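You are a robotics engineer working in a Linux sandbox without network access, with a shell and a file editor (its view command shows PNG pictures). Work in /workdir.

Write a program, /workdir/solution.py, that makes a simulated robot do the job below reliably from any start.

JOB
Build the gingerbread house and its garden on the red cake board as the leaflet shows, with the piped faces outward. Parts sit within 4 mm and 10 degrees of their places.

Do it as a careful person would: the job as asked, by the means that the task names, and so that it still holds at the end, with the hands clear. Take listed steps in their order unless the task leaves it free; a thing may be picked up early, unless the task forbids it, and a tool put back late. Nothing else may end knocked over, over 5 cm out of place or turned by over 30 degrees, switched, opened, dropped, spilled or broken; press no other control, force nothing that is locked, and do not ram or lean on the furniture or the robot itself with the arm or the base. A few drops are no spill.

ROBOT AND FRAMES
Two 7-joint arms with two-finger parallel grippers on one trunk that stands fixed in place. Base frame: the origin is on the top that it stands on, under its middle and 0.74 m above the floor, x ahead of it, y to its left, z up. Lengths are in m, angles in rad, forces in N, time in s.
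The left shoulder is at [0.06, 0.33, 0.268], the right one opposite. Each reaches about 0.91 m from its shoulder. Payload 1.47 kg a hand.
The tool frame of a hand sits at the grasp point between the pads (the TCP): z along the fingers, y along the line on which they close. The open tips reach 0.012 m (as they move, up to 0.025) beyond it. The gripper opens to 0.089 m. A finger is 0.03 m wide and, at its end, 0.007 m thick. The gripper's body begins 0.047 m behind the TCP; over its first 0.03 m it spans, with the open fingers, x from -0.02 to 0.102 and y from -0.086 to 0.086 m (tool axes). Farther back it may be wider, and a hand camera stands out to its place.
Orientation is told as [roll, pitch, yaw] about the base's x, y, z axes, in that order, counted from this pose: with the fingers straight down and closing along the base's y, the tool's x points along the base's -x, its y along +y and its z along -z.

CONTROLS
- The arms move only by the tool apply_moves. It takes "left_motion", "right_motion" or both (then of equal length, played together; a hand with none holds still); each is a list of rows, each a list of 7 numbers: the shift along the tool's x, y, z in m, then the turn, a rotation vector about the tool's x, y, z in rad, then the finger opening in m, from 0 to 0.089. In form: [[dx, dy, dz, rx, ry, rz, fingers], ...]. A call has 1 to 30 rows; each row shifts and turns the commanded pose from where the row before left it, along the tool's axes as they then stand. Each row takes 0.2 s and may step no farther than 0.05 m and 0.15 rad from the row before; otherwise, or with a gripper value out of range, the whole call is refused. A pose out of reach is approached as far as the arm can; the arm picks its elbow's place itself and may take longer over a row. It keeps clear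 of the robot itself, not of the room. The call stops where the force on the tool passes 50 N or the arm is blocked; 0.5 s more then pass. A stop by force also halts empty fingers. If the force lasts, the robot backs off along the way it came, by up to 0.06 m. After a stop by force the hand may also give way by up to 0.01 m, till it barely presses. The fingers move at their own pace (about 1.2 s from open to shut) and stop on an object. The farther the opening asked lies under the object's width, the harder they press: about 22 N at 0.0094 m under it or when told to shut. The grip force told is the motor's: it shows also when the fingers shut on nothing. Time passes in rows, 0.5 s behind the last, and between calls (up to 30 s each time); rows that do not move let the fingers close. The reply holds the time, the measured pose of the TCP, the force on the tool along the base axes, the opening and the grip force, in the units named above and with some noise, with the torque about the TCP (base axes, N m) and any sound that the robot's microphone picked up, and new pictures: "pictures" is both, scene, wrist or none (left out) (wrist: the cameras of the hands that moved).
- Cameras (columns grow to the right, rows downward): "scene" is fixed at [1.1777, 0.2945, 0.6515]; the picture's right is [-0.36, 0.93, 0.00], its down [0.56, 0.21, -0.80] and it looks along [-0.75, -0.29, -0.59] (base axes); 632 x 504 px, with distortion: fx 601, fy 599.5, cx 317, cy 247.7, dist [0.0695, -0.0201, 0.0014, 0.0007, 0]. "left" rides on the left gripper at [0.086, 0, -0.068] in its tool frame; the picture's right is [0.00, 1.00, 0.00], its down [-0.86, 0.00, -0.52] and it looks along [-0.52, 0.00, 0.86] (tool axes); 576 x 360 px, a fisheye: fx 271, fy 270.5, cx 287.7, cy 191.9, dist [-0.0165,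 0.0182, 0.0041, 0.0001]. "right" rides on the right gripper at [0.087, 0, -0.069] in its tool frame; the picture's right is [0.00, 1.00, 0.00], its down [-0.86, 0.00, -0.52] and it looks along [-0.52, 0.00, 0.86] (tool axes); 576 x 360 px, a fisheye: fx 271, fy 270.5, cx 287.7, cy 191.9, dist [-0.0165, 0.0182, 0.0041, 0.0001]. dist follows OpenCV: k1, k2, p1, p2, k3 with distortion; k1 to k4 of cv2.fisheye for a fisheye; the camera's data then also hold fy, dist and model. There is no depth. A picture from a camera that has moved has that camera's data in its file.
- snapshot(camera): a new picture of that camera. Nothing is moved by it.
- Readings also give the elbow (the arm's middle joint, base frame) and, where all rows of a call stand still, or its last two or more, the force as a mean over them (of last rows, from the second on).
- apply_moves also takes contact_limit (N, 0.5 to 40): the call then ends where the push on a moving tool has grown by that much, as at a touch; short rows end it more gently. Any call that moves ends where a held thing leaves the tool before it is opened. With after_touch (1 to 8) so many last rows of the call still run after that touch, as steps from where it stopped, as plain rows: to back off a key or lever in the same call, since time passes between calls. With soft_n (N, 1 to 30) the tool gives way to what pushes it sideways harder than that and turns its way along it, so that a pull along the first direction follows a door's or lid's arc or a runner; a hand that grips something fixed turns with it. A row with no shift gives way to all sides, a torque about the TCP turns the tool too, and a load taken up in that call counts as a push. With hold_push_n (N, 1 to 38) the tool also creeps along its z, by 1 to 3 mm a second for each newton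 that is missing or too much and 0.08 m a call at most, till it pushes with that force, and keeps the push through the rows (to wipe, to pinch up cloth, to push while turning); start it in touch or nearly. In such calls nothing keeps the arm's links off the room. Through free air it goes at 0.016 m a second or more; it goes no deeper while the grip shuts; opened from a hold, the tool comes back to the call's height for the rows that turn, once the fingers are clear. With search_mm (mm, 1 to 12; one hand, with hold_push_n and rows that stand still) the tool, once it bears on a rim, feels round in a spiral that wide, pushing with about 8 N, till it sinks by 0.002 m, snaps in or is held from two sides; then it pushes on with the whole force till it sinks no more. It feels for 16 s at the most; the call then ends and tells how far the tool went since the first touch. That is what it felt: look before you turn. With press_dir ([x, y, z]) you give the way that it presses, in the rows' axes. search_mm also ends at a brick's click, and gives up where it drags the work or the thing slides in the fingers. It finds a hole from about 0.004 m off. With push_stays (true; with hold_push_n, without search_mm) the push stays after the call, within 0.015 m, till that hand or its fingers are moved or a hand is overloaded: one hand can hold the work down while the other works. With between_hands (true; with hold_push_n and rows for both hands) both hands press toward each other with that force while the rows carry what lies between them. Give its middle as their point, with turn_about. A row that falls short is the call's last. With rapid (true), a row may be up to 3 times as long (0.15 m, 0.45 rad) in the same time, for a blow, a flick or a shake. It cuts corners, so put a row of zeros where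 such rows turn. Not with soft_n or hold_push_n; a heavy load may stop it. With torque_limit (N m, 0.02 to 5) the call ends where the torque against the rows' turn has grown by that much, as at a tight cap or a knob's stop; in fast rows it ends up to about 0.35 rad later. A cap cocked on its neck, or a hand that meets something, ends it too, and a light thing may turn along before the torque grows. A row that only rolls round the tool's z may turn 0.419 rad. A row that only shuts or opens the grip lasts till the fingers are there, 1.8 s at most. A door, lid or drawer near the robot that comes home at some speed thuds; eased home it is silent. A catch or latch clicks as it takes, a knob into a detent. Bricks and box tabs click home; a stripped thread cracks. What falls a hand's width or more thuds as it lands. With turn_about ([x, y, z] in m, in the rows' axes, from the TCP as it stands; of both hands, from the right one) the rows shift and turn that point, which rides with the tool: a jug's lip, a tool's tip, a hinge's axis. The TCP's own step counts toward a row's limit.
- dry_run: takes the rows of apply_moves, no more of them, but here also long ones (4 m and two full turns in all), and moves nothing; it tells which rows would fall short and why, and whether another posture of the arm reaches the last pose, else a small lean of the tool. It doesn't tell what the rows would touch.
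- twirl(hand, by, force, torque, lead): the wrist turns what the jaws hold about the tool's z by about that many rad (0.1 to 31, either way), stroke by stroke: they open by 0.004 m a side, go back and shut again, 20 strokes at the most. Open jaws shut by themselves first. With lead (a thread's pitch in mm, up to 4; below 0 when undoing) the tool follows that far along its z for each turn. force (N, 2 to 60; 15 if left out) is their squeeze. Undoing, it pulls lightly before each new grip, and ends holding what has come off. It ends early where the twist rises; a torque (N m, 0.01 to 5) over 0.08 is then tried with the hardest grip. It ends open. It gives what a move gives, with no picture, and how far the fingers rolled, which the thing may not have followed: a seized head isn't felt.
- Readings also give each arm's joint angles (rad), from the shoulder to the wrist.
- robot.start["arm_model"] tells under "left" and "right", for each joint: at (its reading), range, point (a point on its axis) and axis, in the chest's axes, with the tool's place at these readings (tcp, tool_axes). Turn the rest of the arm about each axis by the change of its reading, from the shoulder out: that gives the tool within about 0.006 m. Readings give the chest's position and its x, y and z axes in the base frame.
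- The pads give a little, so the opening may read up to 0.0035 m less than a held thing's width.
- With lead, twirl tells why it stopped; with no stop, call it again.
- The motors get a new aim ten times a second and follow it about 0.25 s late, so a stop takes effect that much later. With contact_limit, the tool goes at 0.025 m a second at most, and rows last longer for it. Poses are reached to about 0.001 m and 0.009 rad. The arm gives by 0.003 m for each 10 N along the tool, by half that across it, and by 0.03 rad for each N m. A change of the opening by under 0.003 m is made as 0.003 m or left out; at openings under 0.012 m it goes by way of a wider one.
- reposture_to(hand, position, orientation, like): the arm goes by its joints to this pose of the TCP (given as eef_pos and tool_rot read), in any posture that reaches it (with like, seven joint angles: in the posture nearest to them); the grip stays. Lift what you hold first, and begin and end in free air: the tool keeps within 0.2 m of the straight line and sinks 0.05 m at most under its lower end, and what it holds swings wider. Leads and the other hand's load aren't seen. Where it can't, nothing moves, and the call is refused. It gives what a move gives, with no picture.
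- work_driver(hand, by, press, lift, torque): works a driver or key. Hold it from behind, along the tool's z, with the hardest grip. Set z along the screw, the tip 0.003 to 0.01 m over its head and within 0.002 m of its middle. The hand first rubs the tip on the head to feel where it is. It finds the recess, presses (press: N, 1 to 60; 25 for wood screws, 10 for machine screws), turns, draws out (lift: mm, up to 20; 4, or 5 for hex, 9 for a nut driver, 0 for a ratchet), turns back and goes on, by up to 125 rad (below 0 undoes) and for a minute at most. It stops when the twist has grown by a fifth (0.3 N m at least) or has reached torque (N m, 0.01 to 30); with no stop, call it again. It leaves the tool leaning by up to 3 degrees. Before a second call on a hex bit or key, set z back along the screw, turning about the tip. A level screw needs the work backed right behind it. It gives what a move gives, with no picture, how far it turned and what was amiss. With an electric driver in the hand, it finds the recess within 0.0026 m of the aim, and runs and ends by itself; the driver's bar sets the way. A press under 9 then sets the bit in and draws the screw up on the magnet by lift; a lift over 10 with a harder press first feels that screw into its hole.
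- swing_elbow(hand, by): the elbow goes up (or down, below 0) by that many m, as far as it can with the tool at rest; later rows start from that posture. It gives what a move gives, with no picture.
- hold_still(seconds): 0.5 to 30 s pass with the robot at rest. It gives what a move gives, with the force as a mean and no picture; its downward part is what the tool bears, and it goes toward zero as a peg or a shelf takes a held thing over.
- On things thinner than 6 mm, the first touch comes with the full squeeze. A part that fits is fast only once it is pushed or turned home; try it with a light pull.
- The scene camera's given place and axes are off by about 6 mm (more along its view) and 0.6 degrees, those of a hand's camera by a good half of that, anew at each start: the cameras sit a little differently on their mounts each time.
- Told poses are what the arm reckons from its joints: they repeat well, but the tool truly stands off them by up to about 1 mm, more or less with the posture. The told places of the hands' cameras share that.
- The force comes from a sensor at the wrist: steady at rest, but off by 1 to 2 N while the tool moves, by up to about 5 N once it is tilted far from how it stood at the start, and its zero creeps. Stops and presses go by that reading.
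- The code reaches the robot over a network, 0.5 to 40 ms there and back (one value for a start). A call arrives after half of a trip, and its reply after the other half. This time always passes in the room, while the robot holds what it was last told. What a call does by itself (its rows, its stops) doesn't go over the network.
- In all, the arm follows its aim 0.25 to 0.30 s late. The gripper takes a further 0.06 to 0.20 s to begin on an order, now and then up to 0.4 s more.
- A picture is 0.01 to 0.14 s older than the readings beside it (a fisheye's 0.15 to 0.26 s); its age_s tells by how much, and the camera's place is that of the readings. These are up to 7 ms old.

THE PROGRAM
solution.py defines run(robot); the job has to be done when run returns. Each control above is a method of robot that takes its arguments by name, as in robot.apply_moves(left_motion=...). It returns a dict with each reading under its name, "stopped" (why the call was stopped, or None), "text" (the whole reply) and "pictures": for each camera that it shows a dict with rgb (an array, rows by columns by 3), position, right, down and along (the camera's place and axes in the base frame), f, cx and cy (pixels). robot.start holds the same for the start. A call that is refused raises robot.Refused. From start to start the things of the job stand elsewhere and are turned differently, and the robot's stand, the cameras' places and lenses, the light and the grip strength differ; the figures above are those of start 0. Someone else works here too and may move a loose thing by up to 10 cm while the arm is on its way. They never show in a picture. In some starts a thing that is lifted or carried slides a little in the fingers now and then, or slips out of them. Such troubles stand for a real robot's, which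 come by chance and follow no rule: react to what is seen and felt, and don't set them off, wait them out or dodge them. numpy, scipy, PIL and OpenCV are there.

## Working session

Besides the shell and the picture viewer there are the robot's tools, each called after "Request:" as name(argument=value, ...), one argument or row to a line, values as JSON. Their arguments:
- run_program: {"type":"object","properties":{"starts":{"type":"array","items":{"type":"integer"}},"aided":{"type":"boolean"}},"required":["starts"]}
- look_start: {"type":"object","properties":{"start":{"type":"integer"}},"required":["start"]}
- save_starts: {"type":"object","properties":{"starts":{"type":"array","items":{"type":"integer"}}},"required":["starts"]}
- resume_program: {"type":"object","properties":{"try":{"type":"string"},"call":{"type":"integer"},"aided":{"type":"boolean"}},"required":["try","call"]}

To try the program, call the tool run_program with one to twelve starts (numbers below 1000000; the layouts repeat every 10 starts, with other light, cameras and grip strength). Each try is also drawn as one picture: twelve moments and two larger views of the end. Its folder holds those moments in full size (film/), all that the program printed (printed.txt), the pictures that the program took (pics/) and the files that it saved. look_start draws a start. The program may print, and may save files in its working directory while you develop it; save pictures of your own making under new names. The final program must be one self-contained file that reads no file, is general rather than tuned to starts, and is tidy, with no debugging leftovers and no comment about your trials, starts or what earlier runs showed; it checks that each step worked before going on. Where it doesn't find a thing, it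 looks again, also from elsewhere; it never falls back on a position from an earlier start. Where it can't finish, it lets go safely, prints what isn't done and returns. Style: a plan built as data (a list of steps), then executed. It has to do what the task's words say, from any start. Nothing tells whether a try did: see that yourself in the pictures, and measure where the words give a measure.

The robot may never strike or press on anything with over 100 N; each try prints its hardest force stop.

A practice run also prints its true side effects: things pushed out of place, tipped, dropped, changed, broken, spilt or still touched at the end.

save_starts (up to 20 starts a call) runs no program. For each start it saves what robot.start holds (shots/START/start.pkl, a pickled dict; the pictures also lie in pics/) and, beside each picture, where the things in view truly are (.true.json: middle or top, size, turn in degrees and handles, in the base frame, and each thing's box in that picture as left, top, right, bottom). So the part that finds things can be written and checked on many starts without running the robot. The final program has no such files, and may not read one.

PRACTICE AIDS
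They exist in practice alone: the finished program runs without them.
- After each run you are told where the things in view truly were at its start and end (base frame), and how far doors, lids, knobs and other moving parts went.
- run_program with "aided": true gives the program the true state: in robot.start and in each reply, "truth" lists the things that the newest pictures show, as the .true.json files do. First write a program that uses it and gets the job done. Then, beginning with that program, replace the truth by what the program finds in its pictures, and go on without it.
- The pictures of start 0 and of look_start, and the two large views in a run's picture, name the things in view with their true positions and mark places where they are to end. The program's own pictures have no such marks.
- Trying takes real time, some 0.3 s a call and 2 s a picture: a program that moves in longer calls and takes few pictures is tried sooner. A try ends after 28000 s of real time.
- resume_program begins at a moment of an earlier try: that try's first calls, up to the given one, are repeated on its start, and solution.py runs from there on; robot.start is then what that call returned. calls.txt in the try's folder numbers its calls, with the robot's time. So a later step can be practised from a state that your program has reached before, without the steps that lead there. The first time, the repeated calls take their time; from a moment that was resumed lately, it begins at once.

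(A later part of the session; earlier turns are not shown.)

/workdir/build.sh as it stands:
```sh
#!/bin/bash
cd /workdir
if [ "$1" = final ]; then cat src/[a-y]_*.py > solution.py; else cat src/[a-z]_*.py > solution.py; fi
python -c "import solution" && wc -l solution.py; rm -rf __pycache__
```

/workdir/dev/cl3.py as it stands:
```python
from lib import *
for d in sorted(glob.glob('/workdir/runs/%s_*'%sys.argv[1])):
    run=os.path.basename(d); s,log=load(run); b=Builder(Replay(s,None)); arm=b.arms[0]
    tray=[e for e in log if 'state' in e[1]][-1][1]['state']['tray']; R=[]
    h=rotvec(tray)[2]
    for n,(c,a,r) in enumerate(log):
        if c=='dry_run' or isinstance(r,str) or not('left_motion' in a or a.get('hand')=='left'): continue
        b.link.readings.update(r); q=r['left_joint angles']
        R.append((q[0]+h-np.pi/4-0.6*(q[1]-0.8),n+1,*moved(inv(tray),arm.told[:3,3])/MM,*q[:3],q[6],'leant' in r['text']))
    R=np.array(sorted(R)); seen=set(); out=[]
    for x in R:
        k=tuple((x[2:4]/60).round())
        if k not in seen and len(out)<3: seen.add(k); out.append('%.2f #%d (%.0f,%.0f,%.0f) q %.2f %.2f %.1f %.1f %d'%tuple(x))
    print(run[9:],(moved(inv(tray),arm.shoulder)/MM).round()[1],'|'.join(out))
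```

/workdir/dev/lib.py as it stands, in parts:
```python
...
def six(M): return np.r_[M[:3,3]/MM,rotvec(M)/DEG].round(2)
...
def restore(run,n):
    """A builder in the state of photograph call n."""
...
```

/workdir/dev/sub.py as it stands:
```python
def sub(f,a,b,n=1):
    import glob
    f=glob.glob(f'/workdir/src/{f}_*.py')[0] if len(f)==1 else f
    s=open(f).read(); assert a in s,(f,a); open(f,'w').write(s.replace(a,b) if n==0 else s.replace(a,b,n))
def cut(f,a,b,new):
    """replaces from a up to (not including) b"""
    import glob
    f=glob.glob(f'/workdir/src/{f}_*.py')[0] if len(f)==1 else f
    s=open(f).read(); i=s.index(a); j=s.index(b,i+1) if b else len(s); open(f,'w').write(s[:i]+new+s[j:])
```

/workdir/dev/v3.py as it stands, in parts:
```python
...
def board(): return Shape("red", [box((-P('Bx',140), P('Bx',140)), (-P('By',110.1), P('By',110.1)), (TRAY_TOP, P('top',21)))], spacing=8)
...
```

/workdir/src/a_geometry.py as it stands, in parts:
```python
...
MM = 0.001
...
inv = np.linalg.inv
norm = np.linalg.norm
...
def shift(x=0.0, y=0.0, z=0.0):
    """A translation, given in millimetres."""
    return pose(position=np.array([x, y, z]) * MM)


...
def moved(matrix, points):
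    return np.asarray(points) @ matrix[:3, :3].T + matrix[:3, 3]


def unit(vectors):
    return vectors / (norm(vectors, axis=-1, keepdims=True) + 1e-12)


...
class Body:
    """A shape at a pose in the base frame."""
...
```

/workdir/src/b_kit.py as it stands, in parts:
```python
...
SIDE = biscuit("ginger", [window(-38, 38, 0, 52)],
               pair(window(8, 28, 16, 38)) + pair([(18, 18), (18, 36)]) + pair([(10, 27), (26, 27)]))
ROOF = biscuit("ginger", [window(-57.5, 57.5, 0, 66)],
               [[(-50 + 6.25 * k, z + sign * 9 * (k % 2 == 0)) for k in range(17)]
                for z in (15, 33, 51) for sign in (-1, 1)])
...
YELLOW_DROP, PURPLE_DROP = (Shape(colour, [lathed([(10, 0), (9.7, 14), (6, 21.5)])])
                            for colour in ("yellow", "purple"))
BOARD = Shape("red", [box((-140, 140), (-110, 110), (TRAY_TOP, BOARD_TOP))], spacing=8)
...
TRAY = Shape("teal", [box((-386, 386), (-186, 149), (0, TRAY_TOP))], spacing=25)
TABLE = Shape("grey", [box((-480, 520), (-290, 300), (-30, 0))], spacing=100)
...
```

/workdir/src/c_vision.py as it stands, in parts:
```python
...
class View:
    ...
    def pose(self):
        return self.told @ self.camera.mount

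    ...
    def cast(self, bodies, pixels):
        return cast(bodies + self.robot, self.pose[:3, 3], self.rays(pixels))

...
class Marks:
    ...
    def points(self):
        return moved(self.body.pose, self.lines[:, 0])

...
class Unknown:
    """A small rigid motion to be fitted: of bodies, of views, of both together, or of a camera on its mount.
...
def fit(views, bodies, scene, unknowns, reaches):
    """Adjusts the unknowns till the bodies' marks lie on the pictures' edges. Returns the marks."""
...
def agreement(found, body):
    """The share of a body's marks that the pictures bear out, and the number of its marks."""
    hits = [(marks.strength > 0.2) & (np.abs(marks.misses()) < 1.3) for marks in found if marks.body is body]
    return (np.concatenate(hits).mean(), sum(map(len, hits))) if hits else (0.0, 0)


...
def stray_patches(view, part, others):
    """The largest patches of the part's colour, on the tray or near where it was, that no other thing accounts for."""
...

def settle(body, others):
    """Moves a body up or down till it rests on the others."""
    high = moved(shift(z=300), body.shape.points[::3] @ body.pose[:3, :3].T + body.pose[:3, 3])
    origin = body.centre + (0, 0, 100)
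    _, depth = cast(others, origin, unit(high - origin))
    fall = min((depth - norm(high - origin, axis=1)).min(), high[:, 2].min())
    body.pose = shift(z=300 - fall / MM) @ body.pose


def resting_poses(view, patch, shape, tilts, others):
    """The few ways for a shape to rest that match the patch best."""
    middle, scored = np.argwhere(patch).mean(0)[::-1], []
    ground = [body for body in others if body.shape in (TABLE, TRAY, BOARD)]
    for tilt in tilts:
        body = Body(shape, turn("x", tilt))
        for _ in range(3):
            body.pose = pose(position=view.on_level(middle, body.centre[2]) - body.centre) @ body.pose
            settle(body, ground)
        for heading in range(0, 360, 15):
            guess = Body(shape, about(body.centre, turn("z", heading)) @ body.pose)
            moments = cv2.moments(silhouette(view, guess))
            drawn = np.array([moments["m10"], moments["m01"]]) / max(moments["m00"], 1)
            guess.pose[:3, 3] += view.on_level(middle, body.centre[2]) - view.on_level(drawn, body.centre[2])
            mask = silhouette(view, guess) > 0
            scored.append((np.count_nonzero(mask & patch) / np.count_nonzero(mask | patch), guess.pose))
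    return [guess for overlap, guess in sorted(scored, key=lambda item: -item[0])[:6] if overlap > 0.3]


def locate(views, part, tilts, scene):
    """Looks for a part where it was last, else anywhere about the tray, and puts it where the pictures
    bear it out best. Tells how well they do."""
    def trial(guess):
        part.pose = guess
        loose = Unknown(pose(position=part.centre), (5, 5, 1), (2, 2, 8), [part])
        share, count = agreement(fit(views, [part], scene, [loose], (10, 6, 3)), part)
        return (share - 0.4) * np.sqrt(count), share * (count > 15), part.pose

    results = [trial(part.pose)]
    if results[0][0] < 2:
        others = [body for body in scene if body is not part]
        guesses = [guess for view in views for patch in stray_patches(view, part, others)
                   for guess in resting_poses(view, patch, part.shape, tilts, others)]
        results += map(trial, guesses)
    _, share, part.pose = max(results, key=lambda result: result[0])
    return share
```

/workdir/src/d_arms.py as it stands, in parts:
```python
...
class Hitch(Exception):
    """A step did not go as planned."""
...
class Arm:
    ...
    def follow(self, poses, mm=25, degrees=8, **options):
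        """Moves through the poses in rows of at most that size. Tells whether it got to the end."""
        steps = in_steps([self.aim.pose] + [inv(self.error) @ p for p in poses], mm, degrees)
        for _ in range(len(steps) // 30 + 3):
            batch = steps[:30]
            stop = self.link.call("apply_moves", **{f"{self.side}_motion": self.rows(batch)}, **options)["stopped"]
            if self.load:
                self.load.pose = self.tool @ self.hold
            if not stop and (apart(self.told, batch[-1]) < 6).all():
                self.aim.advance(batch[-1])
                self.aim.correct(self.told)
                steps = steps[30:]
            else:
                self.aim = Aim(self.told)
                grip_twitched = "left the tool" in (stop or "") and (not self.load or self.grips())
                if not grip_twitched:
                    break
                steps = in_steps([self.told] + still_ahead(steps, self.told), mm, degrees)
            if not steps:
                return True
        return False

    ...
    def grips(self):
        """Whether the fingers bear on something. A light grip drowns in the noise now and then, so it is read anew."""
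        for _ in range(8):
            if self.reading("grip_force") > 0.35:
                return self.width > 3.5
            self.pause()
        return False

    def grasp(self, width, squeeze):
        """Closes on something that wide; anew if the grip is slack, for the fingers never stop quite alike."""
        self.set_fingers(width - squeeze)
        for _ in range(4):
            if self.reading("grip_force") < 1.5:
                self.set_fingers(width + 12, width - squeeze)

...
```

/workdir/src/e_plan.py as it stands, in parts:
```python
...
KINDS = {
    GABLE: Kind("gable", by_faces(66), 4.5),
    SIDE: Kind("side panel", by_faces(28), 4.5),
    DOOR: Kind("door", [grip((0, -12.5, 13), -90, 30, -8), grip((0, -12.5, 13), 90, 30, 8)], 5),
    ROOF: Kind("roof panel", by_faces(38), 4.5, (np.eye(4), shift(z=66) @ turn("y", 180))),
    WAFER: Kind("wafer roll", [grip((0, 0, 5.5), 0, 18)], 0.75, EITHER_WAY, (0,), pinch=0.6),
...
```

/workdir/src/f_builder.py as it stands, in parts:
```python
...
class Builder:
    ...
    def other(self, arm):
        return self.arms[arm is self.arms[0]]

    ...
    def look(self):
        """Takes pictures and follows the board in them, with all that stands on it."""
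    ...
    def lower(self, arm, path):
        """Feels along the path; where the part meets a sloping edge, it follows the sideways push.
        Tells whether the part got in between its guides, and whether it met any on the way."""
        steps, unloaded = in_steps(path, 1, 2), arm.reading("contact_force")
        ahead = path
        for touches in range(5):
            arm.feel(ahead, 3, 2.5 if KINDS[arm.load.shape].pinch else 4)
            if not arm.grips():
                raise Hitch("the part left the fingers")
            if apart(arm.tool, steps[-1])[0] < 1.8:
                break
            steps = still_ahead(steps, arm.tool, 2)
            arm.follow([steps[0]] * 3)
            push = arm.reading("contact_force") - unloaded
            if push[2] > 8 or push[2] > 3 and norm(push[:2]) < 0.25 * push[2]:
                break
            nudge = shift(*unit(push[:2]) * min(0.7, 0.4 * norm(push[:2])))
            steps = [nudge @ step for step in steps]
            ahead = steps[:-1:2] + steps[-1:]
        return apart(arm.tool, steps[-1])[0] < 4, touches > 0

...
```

```bash
cd /workdir && Q=1 W=420 ./lr 033_start102 100 135
```

```text
100 l 9 c3 [204.6 -25.4 62.9] q [0.2 0.5 0.2 1.9 -0.1 0.8 -1.9] F [-0.2 -0.3 -0.1] w 20.7 0.0 
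101 l 1 [204.6 -25.2 62.7] q [0.2 0.5 0.2 1.9 -0.1 0.8 -1.9] F [-0.2 -0.6 0.1] w 5.9 23.2 
102 l 1 [204.6 -25.2 62.7] q [0.2 0.5 0.2 1.9 -0.1 0.8 -1.9] F [-0.2 -0.4 0.2] w 5.5 22.5 
103 l 3 [204.7 -25.1 76.6] q [0.2 0.4 0.2 1.9 -0.1 0.8 -1.9] F [-0. -0.7 -0.4] w 5.5 23.2 
104 l 21 [195.1 -22.4 184.4] q [0.1 0.3 0.2 1.9 -0.1 1. -1.8] F [-0.6 -0.5 0.1] w 2.7 0.0 stopped in row 7 (left hand): the held thing left the tool; the commanded pose is now the measured one 
105 l 1 [195.3 -22.5 184.9] q [0.1 0.3 0.2 1.8 -0.1 1. -1.8] F [-0.5 -0.5 0.2] w 2.7 0.1 
106 l 1 [195.4 -22.5 184.8] q [0.1 0.3 0.2 1.8 -0.1 1. -1.8] F [-0.5 -0.3 0.1] w 2.7 0.1 
107 l 1 [195.3 -22.5 184.8] q [0.1 0.3 0.2 1.8 -0.1 1. -1.8] F [-0.4 -0.4 0.3] w 2.7 0.1 
108 l 1 [195.4 -22.5 184.8] q [0.1 0.3 0.2 1.8 -0.1 1. -1.8] F [-0.5 -0.5 -0.] w 2.7 0.1 
109 l 1 [195.4 -22.5 184.8] q [0.1 0.3 0.2 1.8 -0.1 1. -1.8] F [-0.2 -0.3 0.2] w 2.7 0.0 
110 l 1 [195.4 -22.5 184.8] q [0.1 0.3 0.2 1.8 -0.1 1. -1.8] F [-0.4 -0.3 0.3] w 2.7 0.0 
111 l 1 [195.4 -22.5 184.8] q [0.1 0.3 0.2 1.8 -0.1 1. -1.8] F [-0.4 -0.3 0.2] w 2.7 0.0 
112 l 1 [195.3 -22.5 184.8] q [0.1 0.3 0.2 1.8 -0.1 1. -1.8] F [-0.4 -0.3 0.1] w 2.7 0.0 
112 HITCH in put the hand was held up on its way
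113 r 1 [-191. -194.5 151.2] q [0.4 -0.2 -0.4 2.5 0.4 0.9 1.2] F [-0.1 -0.5 0.1] w 88.5 0.0 
114 r 1 [-191. -194.5 151.2] q [0.4 -0.2 -0.4 2.5 0.4 0.9 1.2] F [-0.1 -0.4 0.1] w 88.5 0.0 
115 r 7 [-200.7 -206.9 188.1] q [0.4 -0.2 -0.4 2.4 0.3 1. 1.2] F [-0.4 -0.6 0.2] w 88.5 0.0 
116 r 3 [-190.2 -194. 150.4] q [0.4 -0.2 -0.3 2.5 0.4 0.9 1.2] F [-0.3 -0.6 0.1] w 88.5 0.1 
117 repos r 0 [-190.1 -193.8 150.1] q [0.4 -0.2 -0.3 2.5 0.4 0.9 1.2] F [-0.2 -0.3 0.2] w 88.5 0.0 
118 l 1 [195.4 -22.5 184.8] q [0.1 0.3 0.2 1.8 -0.1 1. -1.8] F [-0.5 -0.3 -0.1] w 2.7 0.0 
119 l 1 [195.4 -22.5 184.8] q [0.1 0.3 0.2 1.8 -0.1 1. -1.8] F [-0.4 -0.3 0.2] w 2.7 0.0 
120 l 1 [195.4 -22.5 184.8] q [0.1 0.3 0.2 1.8 -0.1 1. -1.8] F [-0.4 -0.5 0.1] w 2.7 0.0 
121 l 1 [195.4 -22.5 184.8] q [0.1 0.3 0.2 1.8 -0.1 1. -1.8] F [-0.6 -0.2 0.1] w 2.7 0.0 
122 l 1 [195.4 -22.5 184.8] q [0.1 0.3 0.2 1.8 -0.1 1. -1.8] F [-0.4 -0.3 0.1] w 2.7 0.0 
123 l 1 [195.4 -22.5 184.8] q [0.1 0.3 0.2 1.8 -0.1 1. -1.8] F [-0.5 -0.3 0.3] w 2.7 0.1 
124 l 1 [195.4 -22.5 184.8] q [0.1 0.3 0.2 1.8 -0.1 1. -1.8] F [-0.4 -0.3 0.1] w 2.7 0.1 
125 l 1 [195.4 -22.5 184.8] q [0.1 0.3 0.2 1.8 -0.1 1. -1.8] F [-0.2 -0.5 0.2] w 2.7 0.1 
126 l 1 [195.4 -22.5 184.8] q [0.1 0.3 0.2 1.8 -0.1 1. -1.8] F [-0.6 -0.5 0.3] w 2.7 0.1 
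127 l 1 [195.4 -22.5 184.8] q [0.1 0.3 0.2 1.8 -0.1 1. -1.8] F [-0.2 -0.4 0.2] w 2.7 0.1 
128 l 1 [195.4 -22.5 184.8] q [0.1 0.3 0.2 1.8 -0.1 1. -1.8] F [-0.4 -0.3 0.1] w 2.7 0.0 
129 l 1 [195.4 -22.5 184.8] q [0.1 0.3 0.2 1.8 -0.1 1. -1.8] F [-0.4 -0.3 0.1] w 2.7 0.0 
130 l 1 [195.4 -22.5 184.8] q [0.1 0.3 0.2 1.8 -0.1 1. -1.8] F [-0.4 -0.2 0.3] w 2.7 0.1 
131 l 1 [195.4 -22.5 184.8] q [0.1 0.3 0.2 1.8 -0.1 1. -1.8] F [-0.5 -0.1 0.1] w 2.7 0.0 
132 l 1 [195.4 -22.5 184.8] q [0.1 0.3 0.2 1.8 -0.1 1. -1.8] F [-0.4 -0.2 0.2] w 2.7 0.1 
133 l 1 [195.4 -22.5 184.8] q [0.1 0.3 0.2 1.8 -0.1 1. -1.8] F [-0.5 -0.5 0.2] w 2.7 0.1 
134 l 1 [195.5 -22.5 184.8] q [0.1 0.3 0.2 1.8 -0.1 1. -1.8] F [-0.5 -0.2 0.2] w 10.9 0.1 
135 l 1 [195.5 -22.5 184.8] q [0.1 0.3 0.2 1.8 -0.1 1. -1.8] F [-0.3 -0.1 -0.] w 10.9 0.0 
```

```bash
cd /workdir && W=200 ./lr 033_start102 136 152; grep -h -E "left the tool" runs/0*/log.txt | awk '{print}' | sed 's/  */ /g; s/ q \[[^]]*\]//' | grep -v -E "w [0-9.]* ([1-9][0-9]*\.[0-9]|0\.[4-9])" | cut -c1-120; ls runs | wc -l
```

```text
136 l 7 [195. -22.2 225.2] F [-0.5 -0.7 0.1] w 10.9 0.0 
137 l 25 [249.9 50.3 217.7] F [0.2 -1.1 -1.4] w 88.9 0.0 
138 l 10 c3 [250.4 49.3 170.1] F [0.1 -1.4 -1.] w 88.9 0.1 
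139 repos l 0 [250.4 49.4 169.8] F [-0.1 -1.1 -0.9] w 88.9 0.0 
139 STEP right side panel
140 locate 1.4 s 0.9927007299270073 [204.5 -24.7 9.4 0.3 -0.3 0.]
141 l 11 [204.4 -25.4 125.2] F [-0.2 -0.6 0.1] w 88.9 0.0 
142 locate 0.1 s 0.945 [204.9 -23.9 9.5 1.3 0.2 -0.4]
142 FOUND side panel [204.9 -23.9 9.5 1.3 0.2 -0.4]
143 l 11 [249.8 50. 170.2] F [0.4 -1.6 -1.2] w 88.9 0.1 
144 repos l 0 [250.1 49.9 170.2] F [0. -1.3 -1.2] w 88.9 0.0 
145 repos l 0 [250.1 49.9 170.1] F [0. -1.3 -1.3] w 88.9 0.1 
146 move left [-0. -0. 52.7 0. 180. 0.] [0. 0. 0. 0. 0. 0.]
147 l 25 [205.7 -25.7 99.9] F [-0.2 -0.4 -0.] w 20.7 0.1 
148 l 1 c3 [205.2 -26.1 100.7] F [-0.1 -0.4 0.4] w 20.7 0.1 
149 fit [0.8 0.1 0.2 -0.3 -0.4 0.3] | white:0.96/79,0.94/494,0.98/493 side :0.94/88,1.00/2,0.98/51
150 l 9 c3 [204.9 -25.5 61.9] F [-0.2 -0.6 0.3] w 20.7 0.0 
151 l 1 [204.8 -25.5 61.7] F [-0.3 -0.8 0.1] w 5.5 24.2 
152 l 1 [204.8 -25.5 61.7] F [-0.2 -0.5 0.1] w 5.5 23.7 
[519 570.4] apply r 1 [ 0.4 -164.7 40.7] F [-0.1 -1. -0. ] w 16.1 0.0 stopped in row 1 (right hand): the held thing left
[895 949.1] apply r 1 [ 0.1 -165.2 40.4] F [ 0.2 -0.6 0.1] w 17.5 0.1 stopped in row 1 (right hand): the held thing left
[141 187.5] apply r 1 [ 0.1 -165. 40.3] F [-0.2 -0.1 -0.3] w 18.8 0.1 stopped in row 1 (right hand): the held thing left
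[784 814.8] apply r 1 [ -0.1 -165. 40.7] F [ 0.4 0.2 -0.4] w 17.7 0.1 stopped in row 1 (right hand): the held thing left
[148 199.9] apply r 1 [ 0.3 -165. 40.8] F [-0.2 0.1 -0. ] w 17.2 0.0 stopped in row 1 (right hand): the held thing left 
[627 677.1] apply r 1 [ 0. -165.9 41. ] F [-0.7 -0.3 0.4] w 18.4 0.0 stopped in row 1 (right hand): the held thing left 
[655 706.0] apply r 1 [ -0.1 -165.1 40.1] F [-0.6 -0.7 0.5] w 19.2 0.2 stopped in row 1 (right hand): the held thing lef
[666 717.8] apply r 1 [ -0. -165.2 40.1] F [-0.6 -0.6 0.5] w 16.0 0.1 stopped in row 1 (right hand): the held thing left
[349 391.7] apply r 1 [ 0.3 -165.2 40.6] F [-0.2 0.1 0.1] w 20.0 0.0 stopped in row 1 (right hand): the held thing left 
[155 191.9] apply r 1 [ 0.1 -165.3 39.5] F [-0.6 0.5 0.1] w 16.8 0.2 stopped in row 1 (right hand): the held thing left 
[154 186.8] apply r 1 [ -0. -164.9 40.7] F [ 0.1 -0.1 0.2] w 25.5 0.0 stopped in row 1 (right hand): the held thing left
[508 871.8] apply l 15 [ 198.6 -139.9 118. ] F [ 1.5 -0.4 -0. ] w 15.5 0.0 stopped in row 6 (left hand): the held thing 
[104 214.0] apply l 21 [195.1 -22.4 184.4] F [-0.6 -0.5 0.1] w 2.7 0.0 stopped in row 7 (left hand): the held thing left
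[181 375.5] apply l 3 [-234.9 39.1 100.3] F [-0.1 -0.4 1.2] w 2.1 0.0 stopped in row 3 (left hand): the held thing left 
59
```

```bash
cd /workdir/dev && cat > ed.py <<'EOF'
from sub import *
cut('c','def settle(body, others):','def resting_poses','''def landed(body, scene):
    """The body's pose once it is moved up or down till it rests on the table, the tray or the board."""
    high = moved(shift(z=300), body.points[::3])
    origin = body.centre + (0, 0, 100)
    _, depth = cast([other for other in scene if other.shape in (TABLE, TRAY, BOARD)], origin, unit(high - origin))
    fall = min((depth - norm(high - origin, axis=1)).min(), high[:, 2].min())
    return shift(z=300 - fall / MM) @ body.pose


''')
sub('c','''    ground = [body for body in others if body.shape in (TABLE, TRAY, BOARD)]
''','')
sub('c','''            settle(body, ground)
''','''            body.pose = landed(body, others)
''')
cut('c','def locate(','','''def locate(views, part, tilts, scene):
    """Looks for a part where it was last and straight below, else anywhere about the tray, and puts it
    where the pictures bear it out best. Tells how well they do."""
    def trial(guess):
        part.pose = guess
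        loose = Unknown(pose(position=part.centre), (5, 5, 1), (2, 2, 8), [part])
        share, count = agreement(fit(views, [part], scene, [loose], (10, 6, 3)), part)
        return (share - 0.4) * np.sqrt(count), share * (count > 15), part.pose

    others, last_seen = [body for body in scene if body is not part], Body(part.shape, part.pose)
    results = [trial(last_seen.pose), trial(landed(last_seen, others))]
    if not any(score > 2 and share > 0.7 for score, share, _ in results):
        results += [trial(guess) for view in views for patch in stray_patches(view, last_seen, others)
                    for guess in resting_poses(view, patch, part.shape, tilts, others)]
    _, share, part.pose = max(results, key=lambda result: result[0])
    return share


''')
sub('d','''                grip_twitched = "left the tool" in (stop or "") and (not self.load or self.grips())
                if not grip_twitched:
                    break
''','''                if "left the tool" not in (stop or ""):
                    break
                self.check_load()  # a mere twitch of the grip stops the call too
''')
sub('d','''    def grasp(self, width, squeeze):''','''    def check_load(self):
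        if self.load and not self.grips():
            self.load = None
            raise Hitch("the part slipped out of the fingers")

    def grasp(self, width, squeeze):''')
sub('f','''            if not arm.grips():
                raise Hitch("the part left the fingers")
''','''            arm.check_load()
''')
EOF
python ed.py && cat > t.py <<'EOF'
from lib import *
for run,n in (('033_start105',216),('033_start105',218),('033_start102',140),('032_start86',499),('031_start85',501)):
    b=restore(run,n); v=b.look()
    k={'033_start105':(ROOF,(-235,40)),'033_start102':(SIDE,(205,-25)),'032_start86':(PURPLE_DROP,(200,-130)),'031_start85':(YELLOW_DROP,(250,-155))}[run]
    p=min([p for p in b.parts if p.shape is k[0]],key=lambda p:norm(moved(inv(b.tray.pose),p.centre)[:2]/MM-k[1]))
    print(run,n,six(inv(b.tray.pose)@p.pose),end=' '); t=time.time()
    print(round(locate(v,p,KINDS[p.shape].tilts,b.scene),2),six(inv(b.tray.pose)@p.pose),round(time.time()-t,1))
EOF
python t.py; python score.py 033 2>&1 | tail -13 | cut -c1-200; python leaf4.py 033; python cl3.py 033 | cut -c1-120
```

```text
033_start105 216 [-235.6    39.34   24.14    0.24    0.01   -0.12] 0.94 [-235.48   40.24    9.15    0.6    -0.03   -0.18] 0.2
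033_start105 218 [-235.45   37.51   27.17   -2.49   -0.14   -1.4 ] 0.94 [-235.46   40.53    8.97    0.4    -0.03    0.04] 0.3
033_start102 140 [195.87 -22.09 131.72  -0.01   0.08   6.37] 0.99 [204.63 -24.98   9.45   0.26  -0.32   0.03] 0.1
032_start86 499 [ 211.61 -112.34   10.06   -0.03    0.24  -15.23] 0.9 [ 211.26 -112.25    9.84   -0.18    0.5   -14.55] 0.1
031_start85 501 [ 250. -155.   10.    0.    0.   -0.] 0.8 [ 337.11 -115.06    9.32   -0.71   -0.16  -12.38] 0.7
Traceback (most recent call last):
  File "/workdir/dev/score.py", line 21, in <module>
    th=[x[2]['truth'] for x in log if not isinstance(x[2],str) and 'state' in x[1]][-1]
        ~~~~^^^^^^^^^
KeyError: 'truth'
033_start100 0 0 0 0 0 0 0 0 0 0 0 0 0 0 0 0 0
033_start101 0 0 0 0 0 0 0 0 0 0 0 0 0 0 0 0 0 0
033_start102 2 0 0 0 0 0 0 0 0 0 0 0 0 0 0 0 0 0
033_start103 5 0 0 0 0 0 0 0 0 0 0 0 0 0 0 0 0 0
033_start104 0 0 0 0 0 0 0 0 0 0 0 0 0 0 0 0 0
033_start105 0 0 0 0 0 0
033_start106 0 0 0 0 0 0 0 0 0 0 0 0 0 0 0 0 0 0
033_start107 0 0 0 0 0 0 0 0 0 0 0 0 0 0 0 0 0 0
033_start108 0 0 0 0 0 0 0 0 0 0 0 0 0 0 0 0 0 0
033_start109 0 0 0 0 0 0 0 0 0 0 0 0 0 0 0 0 0 0
033_start116 1 0 0 0 0 0 0 0 0 0 0 0 0 0 0 0 0 0
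033_start117 0 0 0 0 0 0 0 0 0 0 0 0 0 0 0 0 0 0
100 448.0 0.28 #144 (249,50,170) q 0.12 0.52 -0.2 0.6 0|0.30 #107 (205,-26,62) q 0.16 0.55 0.0 -2.1 0|0.37 #268 (305,-25
101 463.0 0.34 #17 (245,49,170) q 0.11 0.37 -0.1 0.8 0|0.39 #104 (204,-25,62) q 0.22 0.49 0.1 -2.0 0|0.40 #424 (199,-90,
102 466.0 0.24 #544 (250,-155,45) q 0.19 0.78 0.2 -0.5 0|0.26 #17 (248,48,170) q -0.07 0.31 0.1 0.8 0|0.27 #542 (250,-14
103 465.0 0.37 #17 (248,49,170) q 0.13 0.38 -0.1 0.8 0|0.42 #100 (205,-24,62) q 0.25 0.49 0.1 -2.0 0|0.43 #402 (200,-90,
104 458.0 0.23 #16 (250,53,170) q 0.05 0.51 -0.2 0.7 0|0.31 #428 (200,-89,41) q 0.28 0.76 -0.0 -0.5 0|0.32 #100 (204,-25
105 454.0 0.25 #18 (247,51,170) q 0.08 0.47 -0.1 0.7 0|0.27 #102 (205,-26,62) q 0.15 0.54 0.1 -2.1 0|0.69 #59 (235,105,1
106 475.0 0.31 #18 (251,46,170) q 0.10 0.47 -0.1 0.7 0|0.34 #423 (200,-89,40) q 0.30 0.76 0.0 -0.4 0|0.37 #421 (200,-90,
107 450.0 0.34 #18 (243,52,170) q 0.06 0.28 0.0 0.8 0|0.38 #451 (190,-154,43) q 0.41 0.81 0.1 -0.3 0|0.42 #284 (305,-25,
108 455.0 0.33 #18 (250,53,170) q 0.06 0.39 -0.1 0.7 0|0.37 #370 (289,-89,103) q 0.26 0.65 -0.0 -1.9 0|0.39 #428 (200,-9
109 460.0 0.34 #18 (246,41,170) q 0.10 0.40 -0.1 0.8 0|0.36 #406 (200,-90,41) q 0.30 0.69 0.1 -0.4 0|0.36 #407 (200,-90,
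116 476.0 0.28 #18 (250,44,170) q 0.08 0.48 -0.1 0.8 0|0.33 #391 (289,-90,104) q 0.27 0.73 -0.0 -1.9 0|0.35 #439 (199,-9
117 451.0 0.32 #17 (243,44,170) q 0.06 0.30 0.0 0.8 0|0.37 #479 (189,-154,43) q 0.41 0.81 0.1 -0.3 0|0.45 #440 (199,-89,
```

```bash
cd /workdir && ./build.sh && cd dev && python fake.py 3 | tail -3
```

```text
1535 solution.py
The house and its garden are built.
real 15 cpu 16
```

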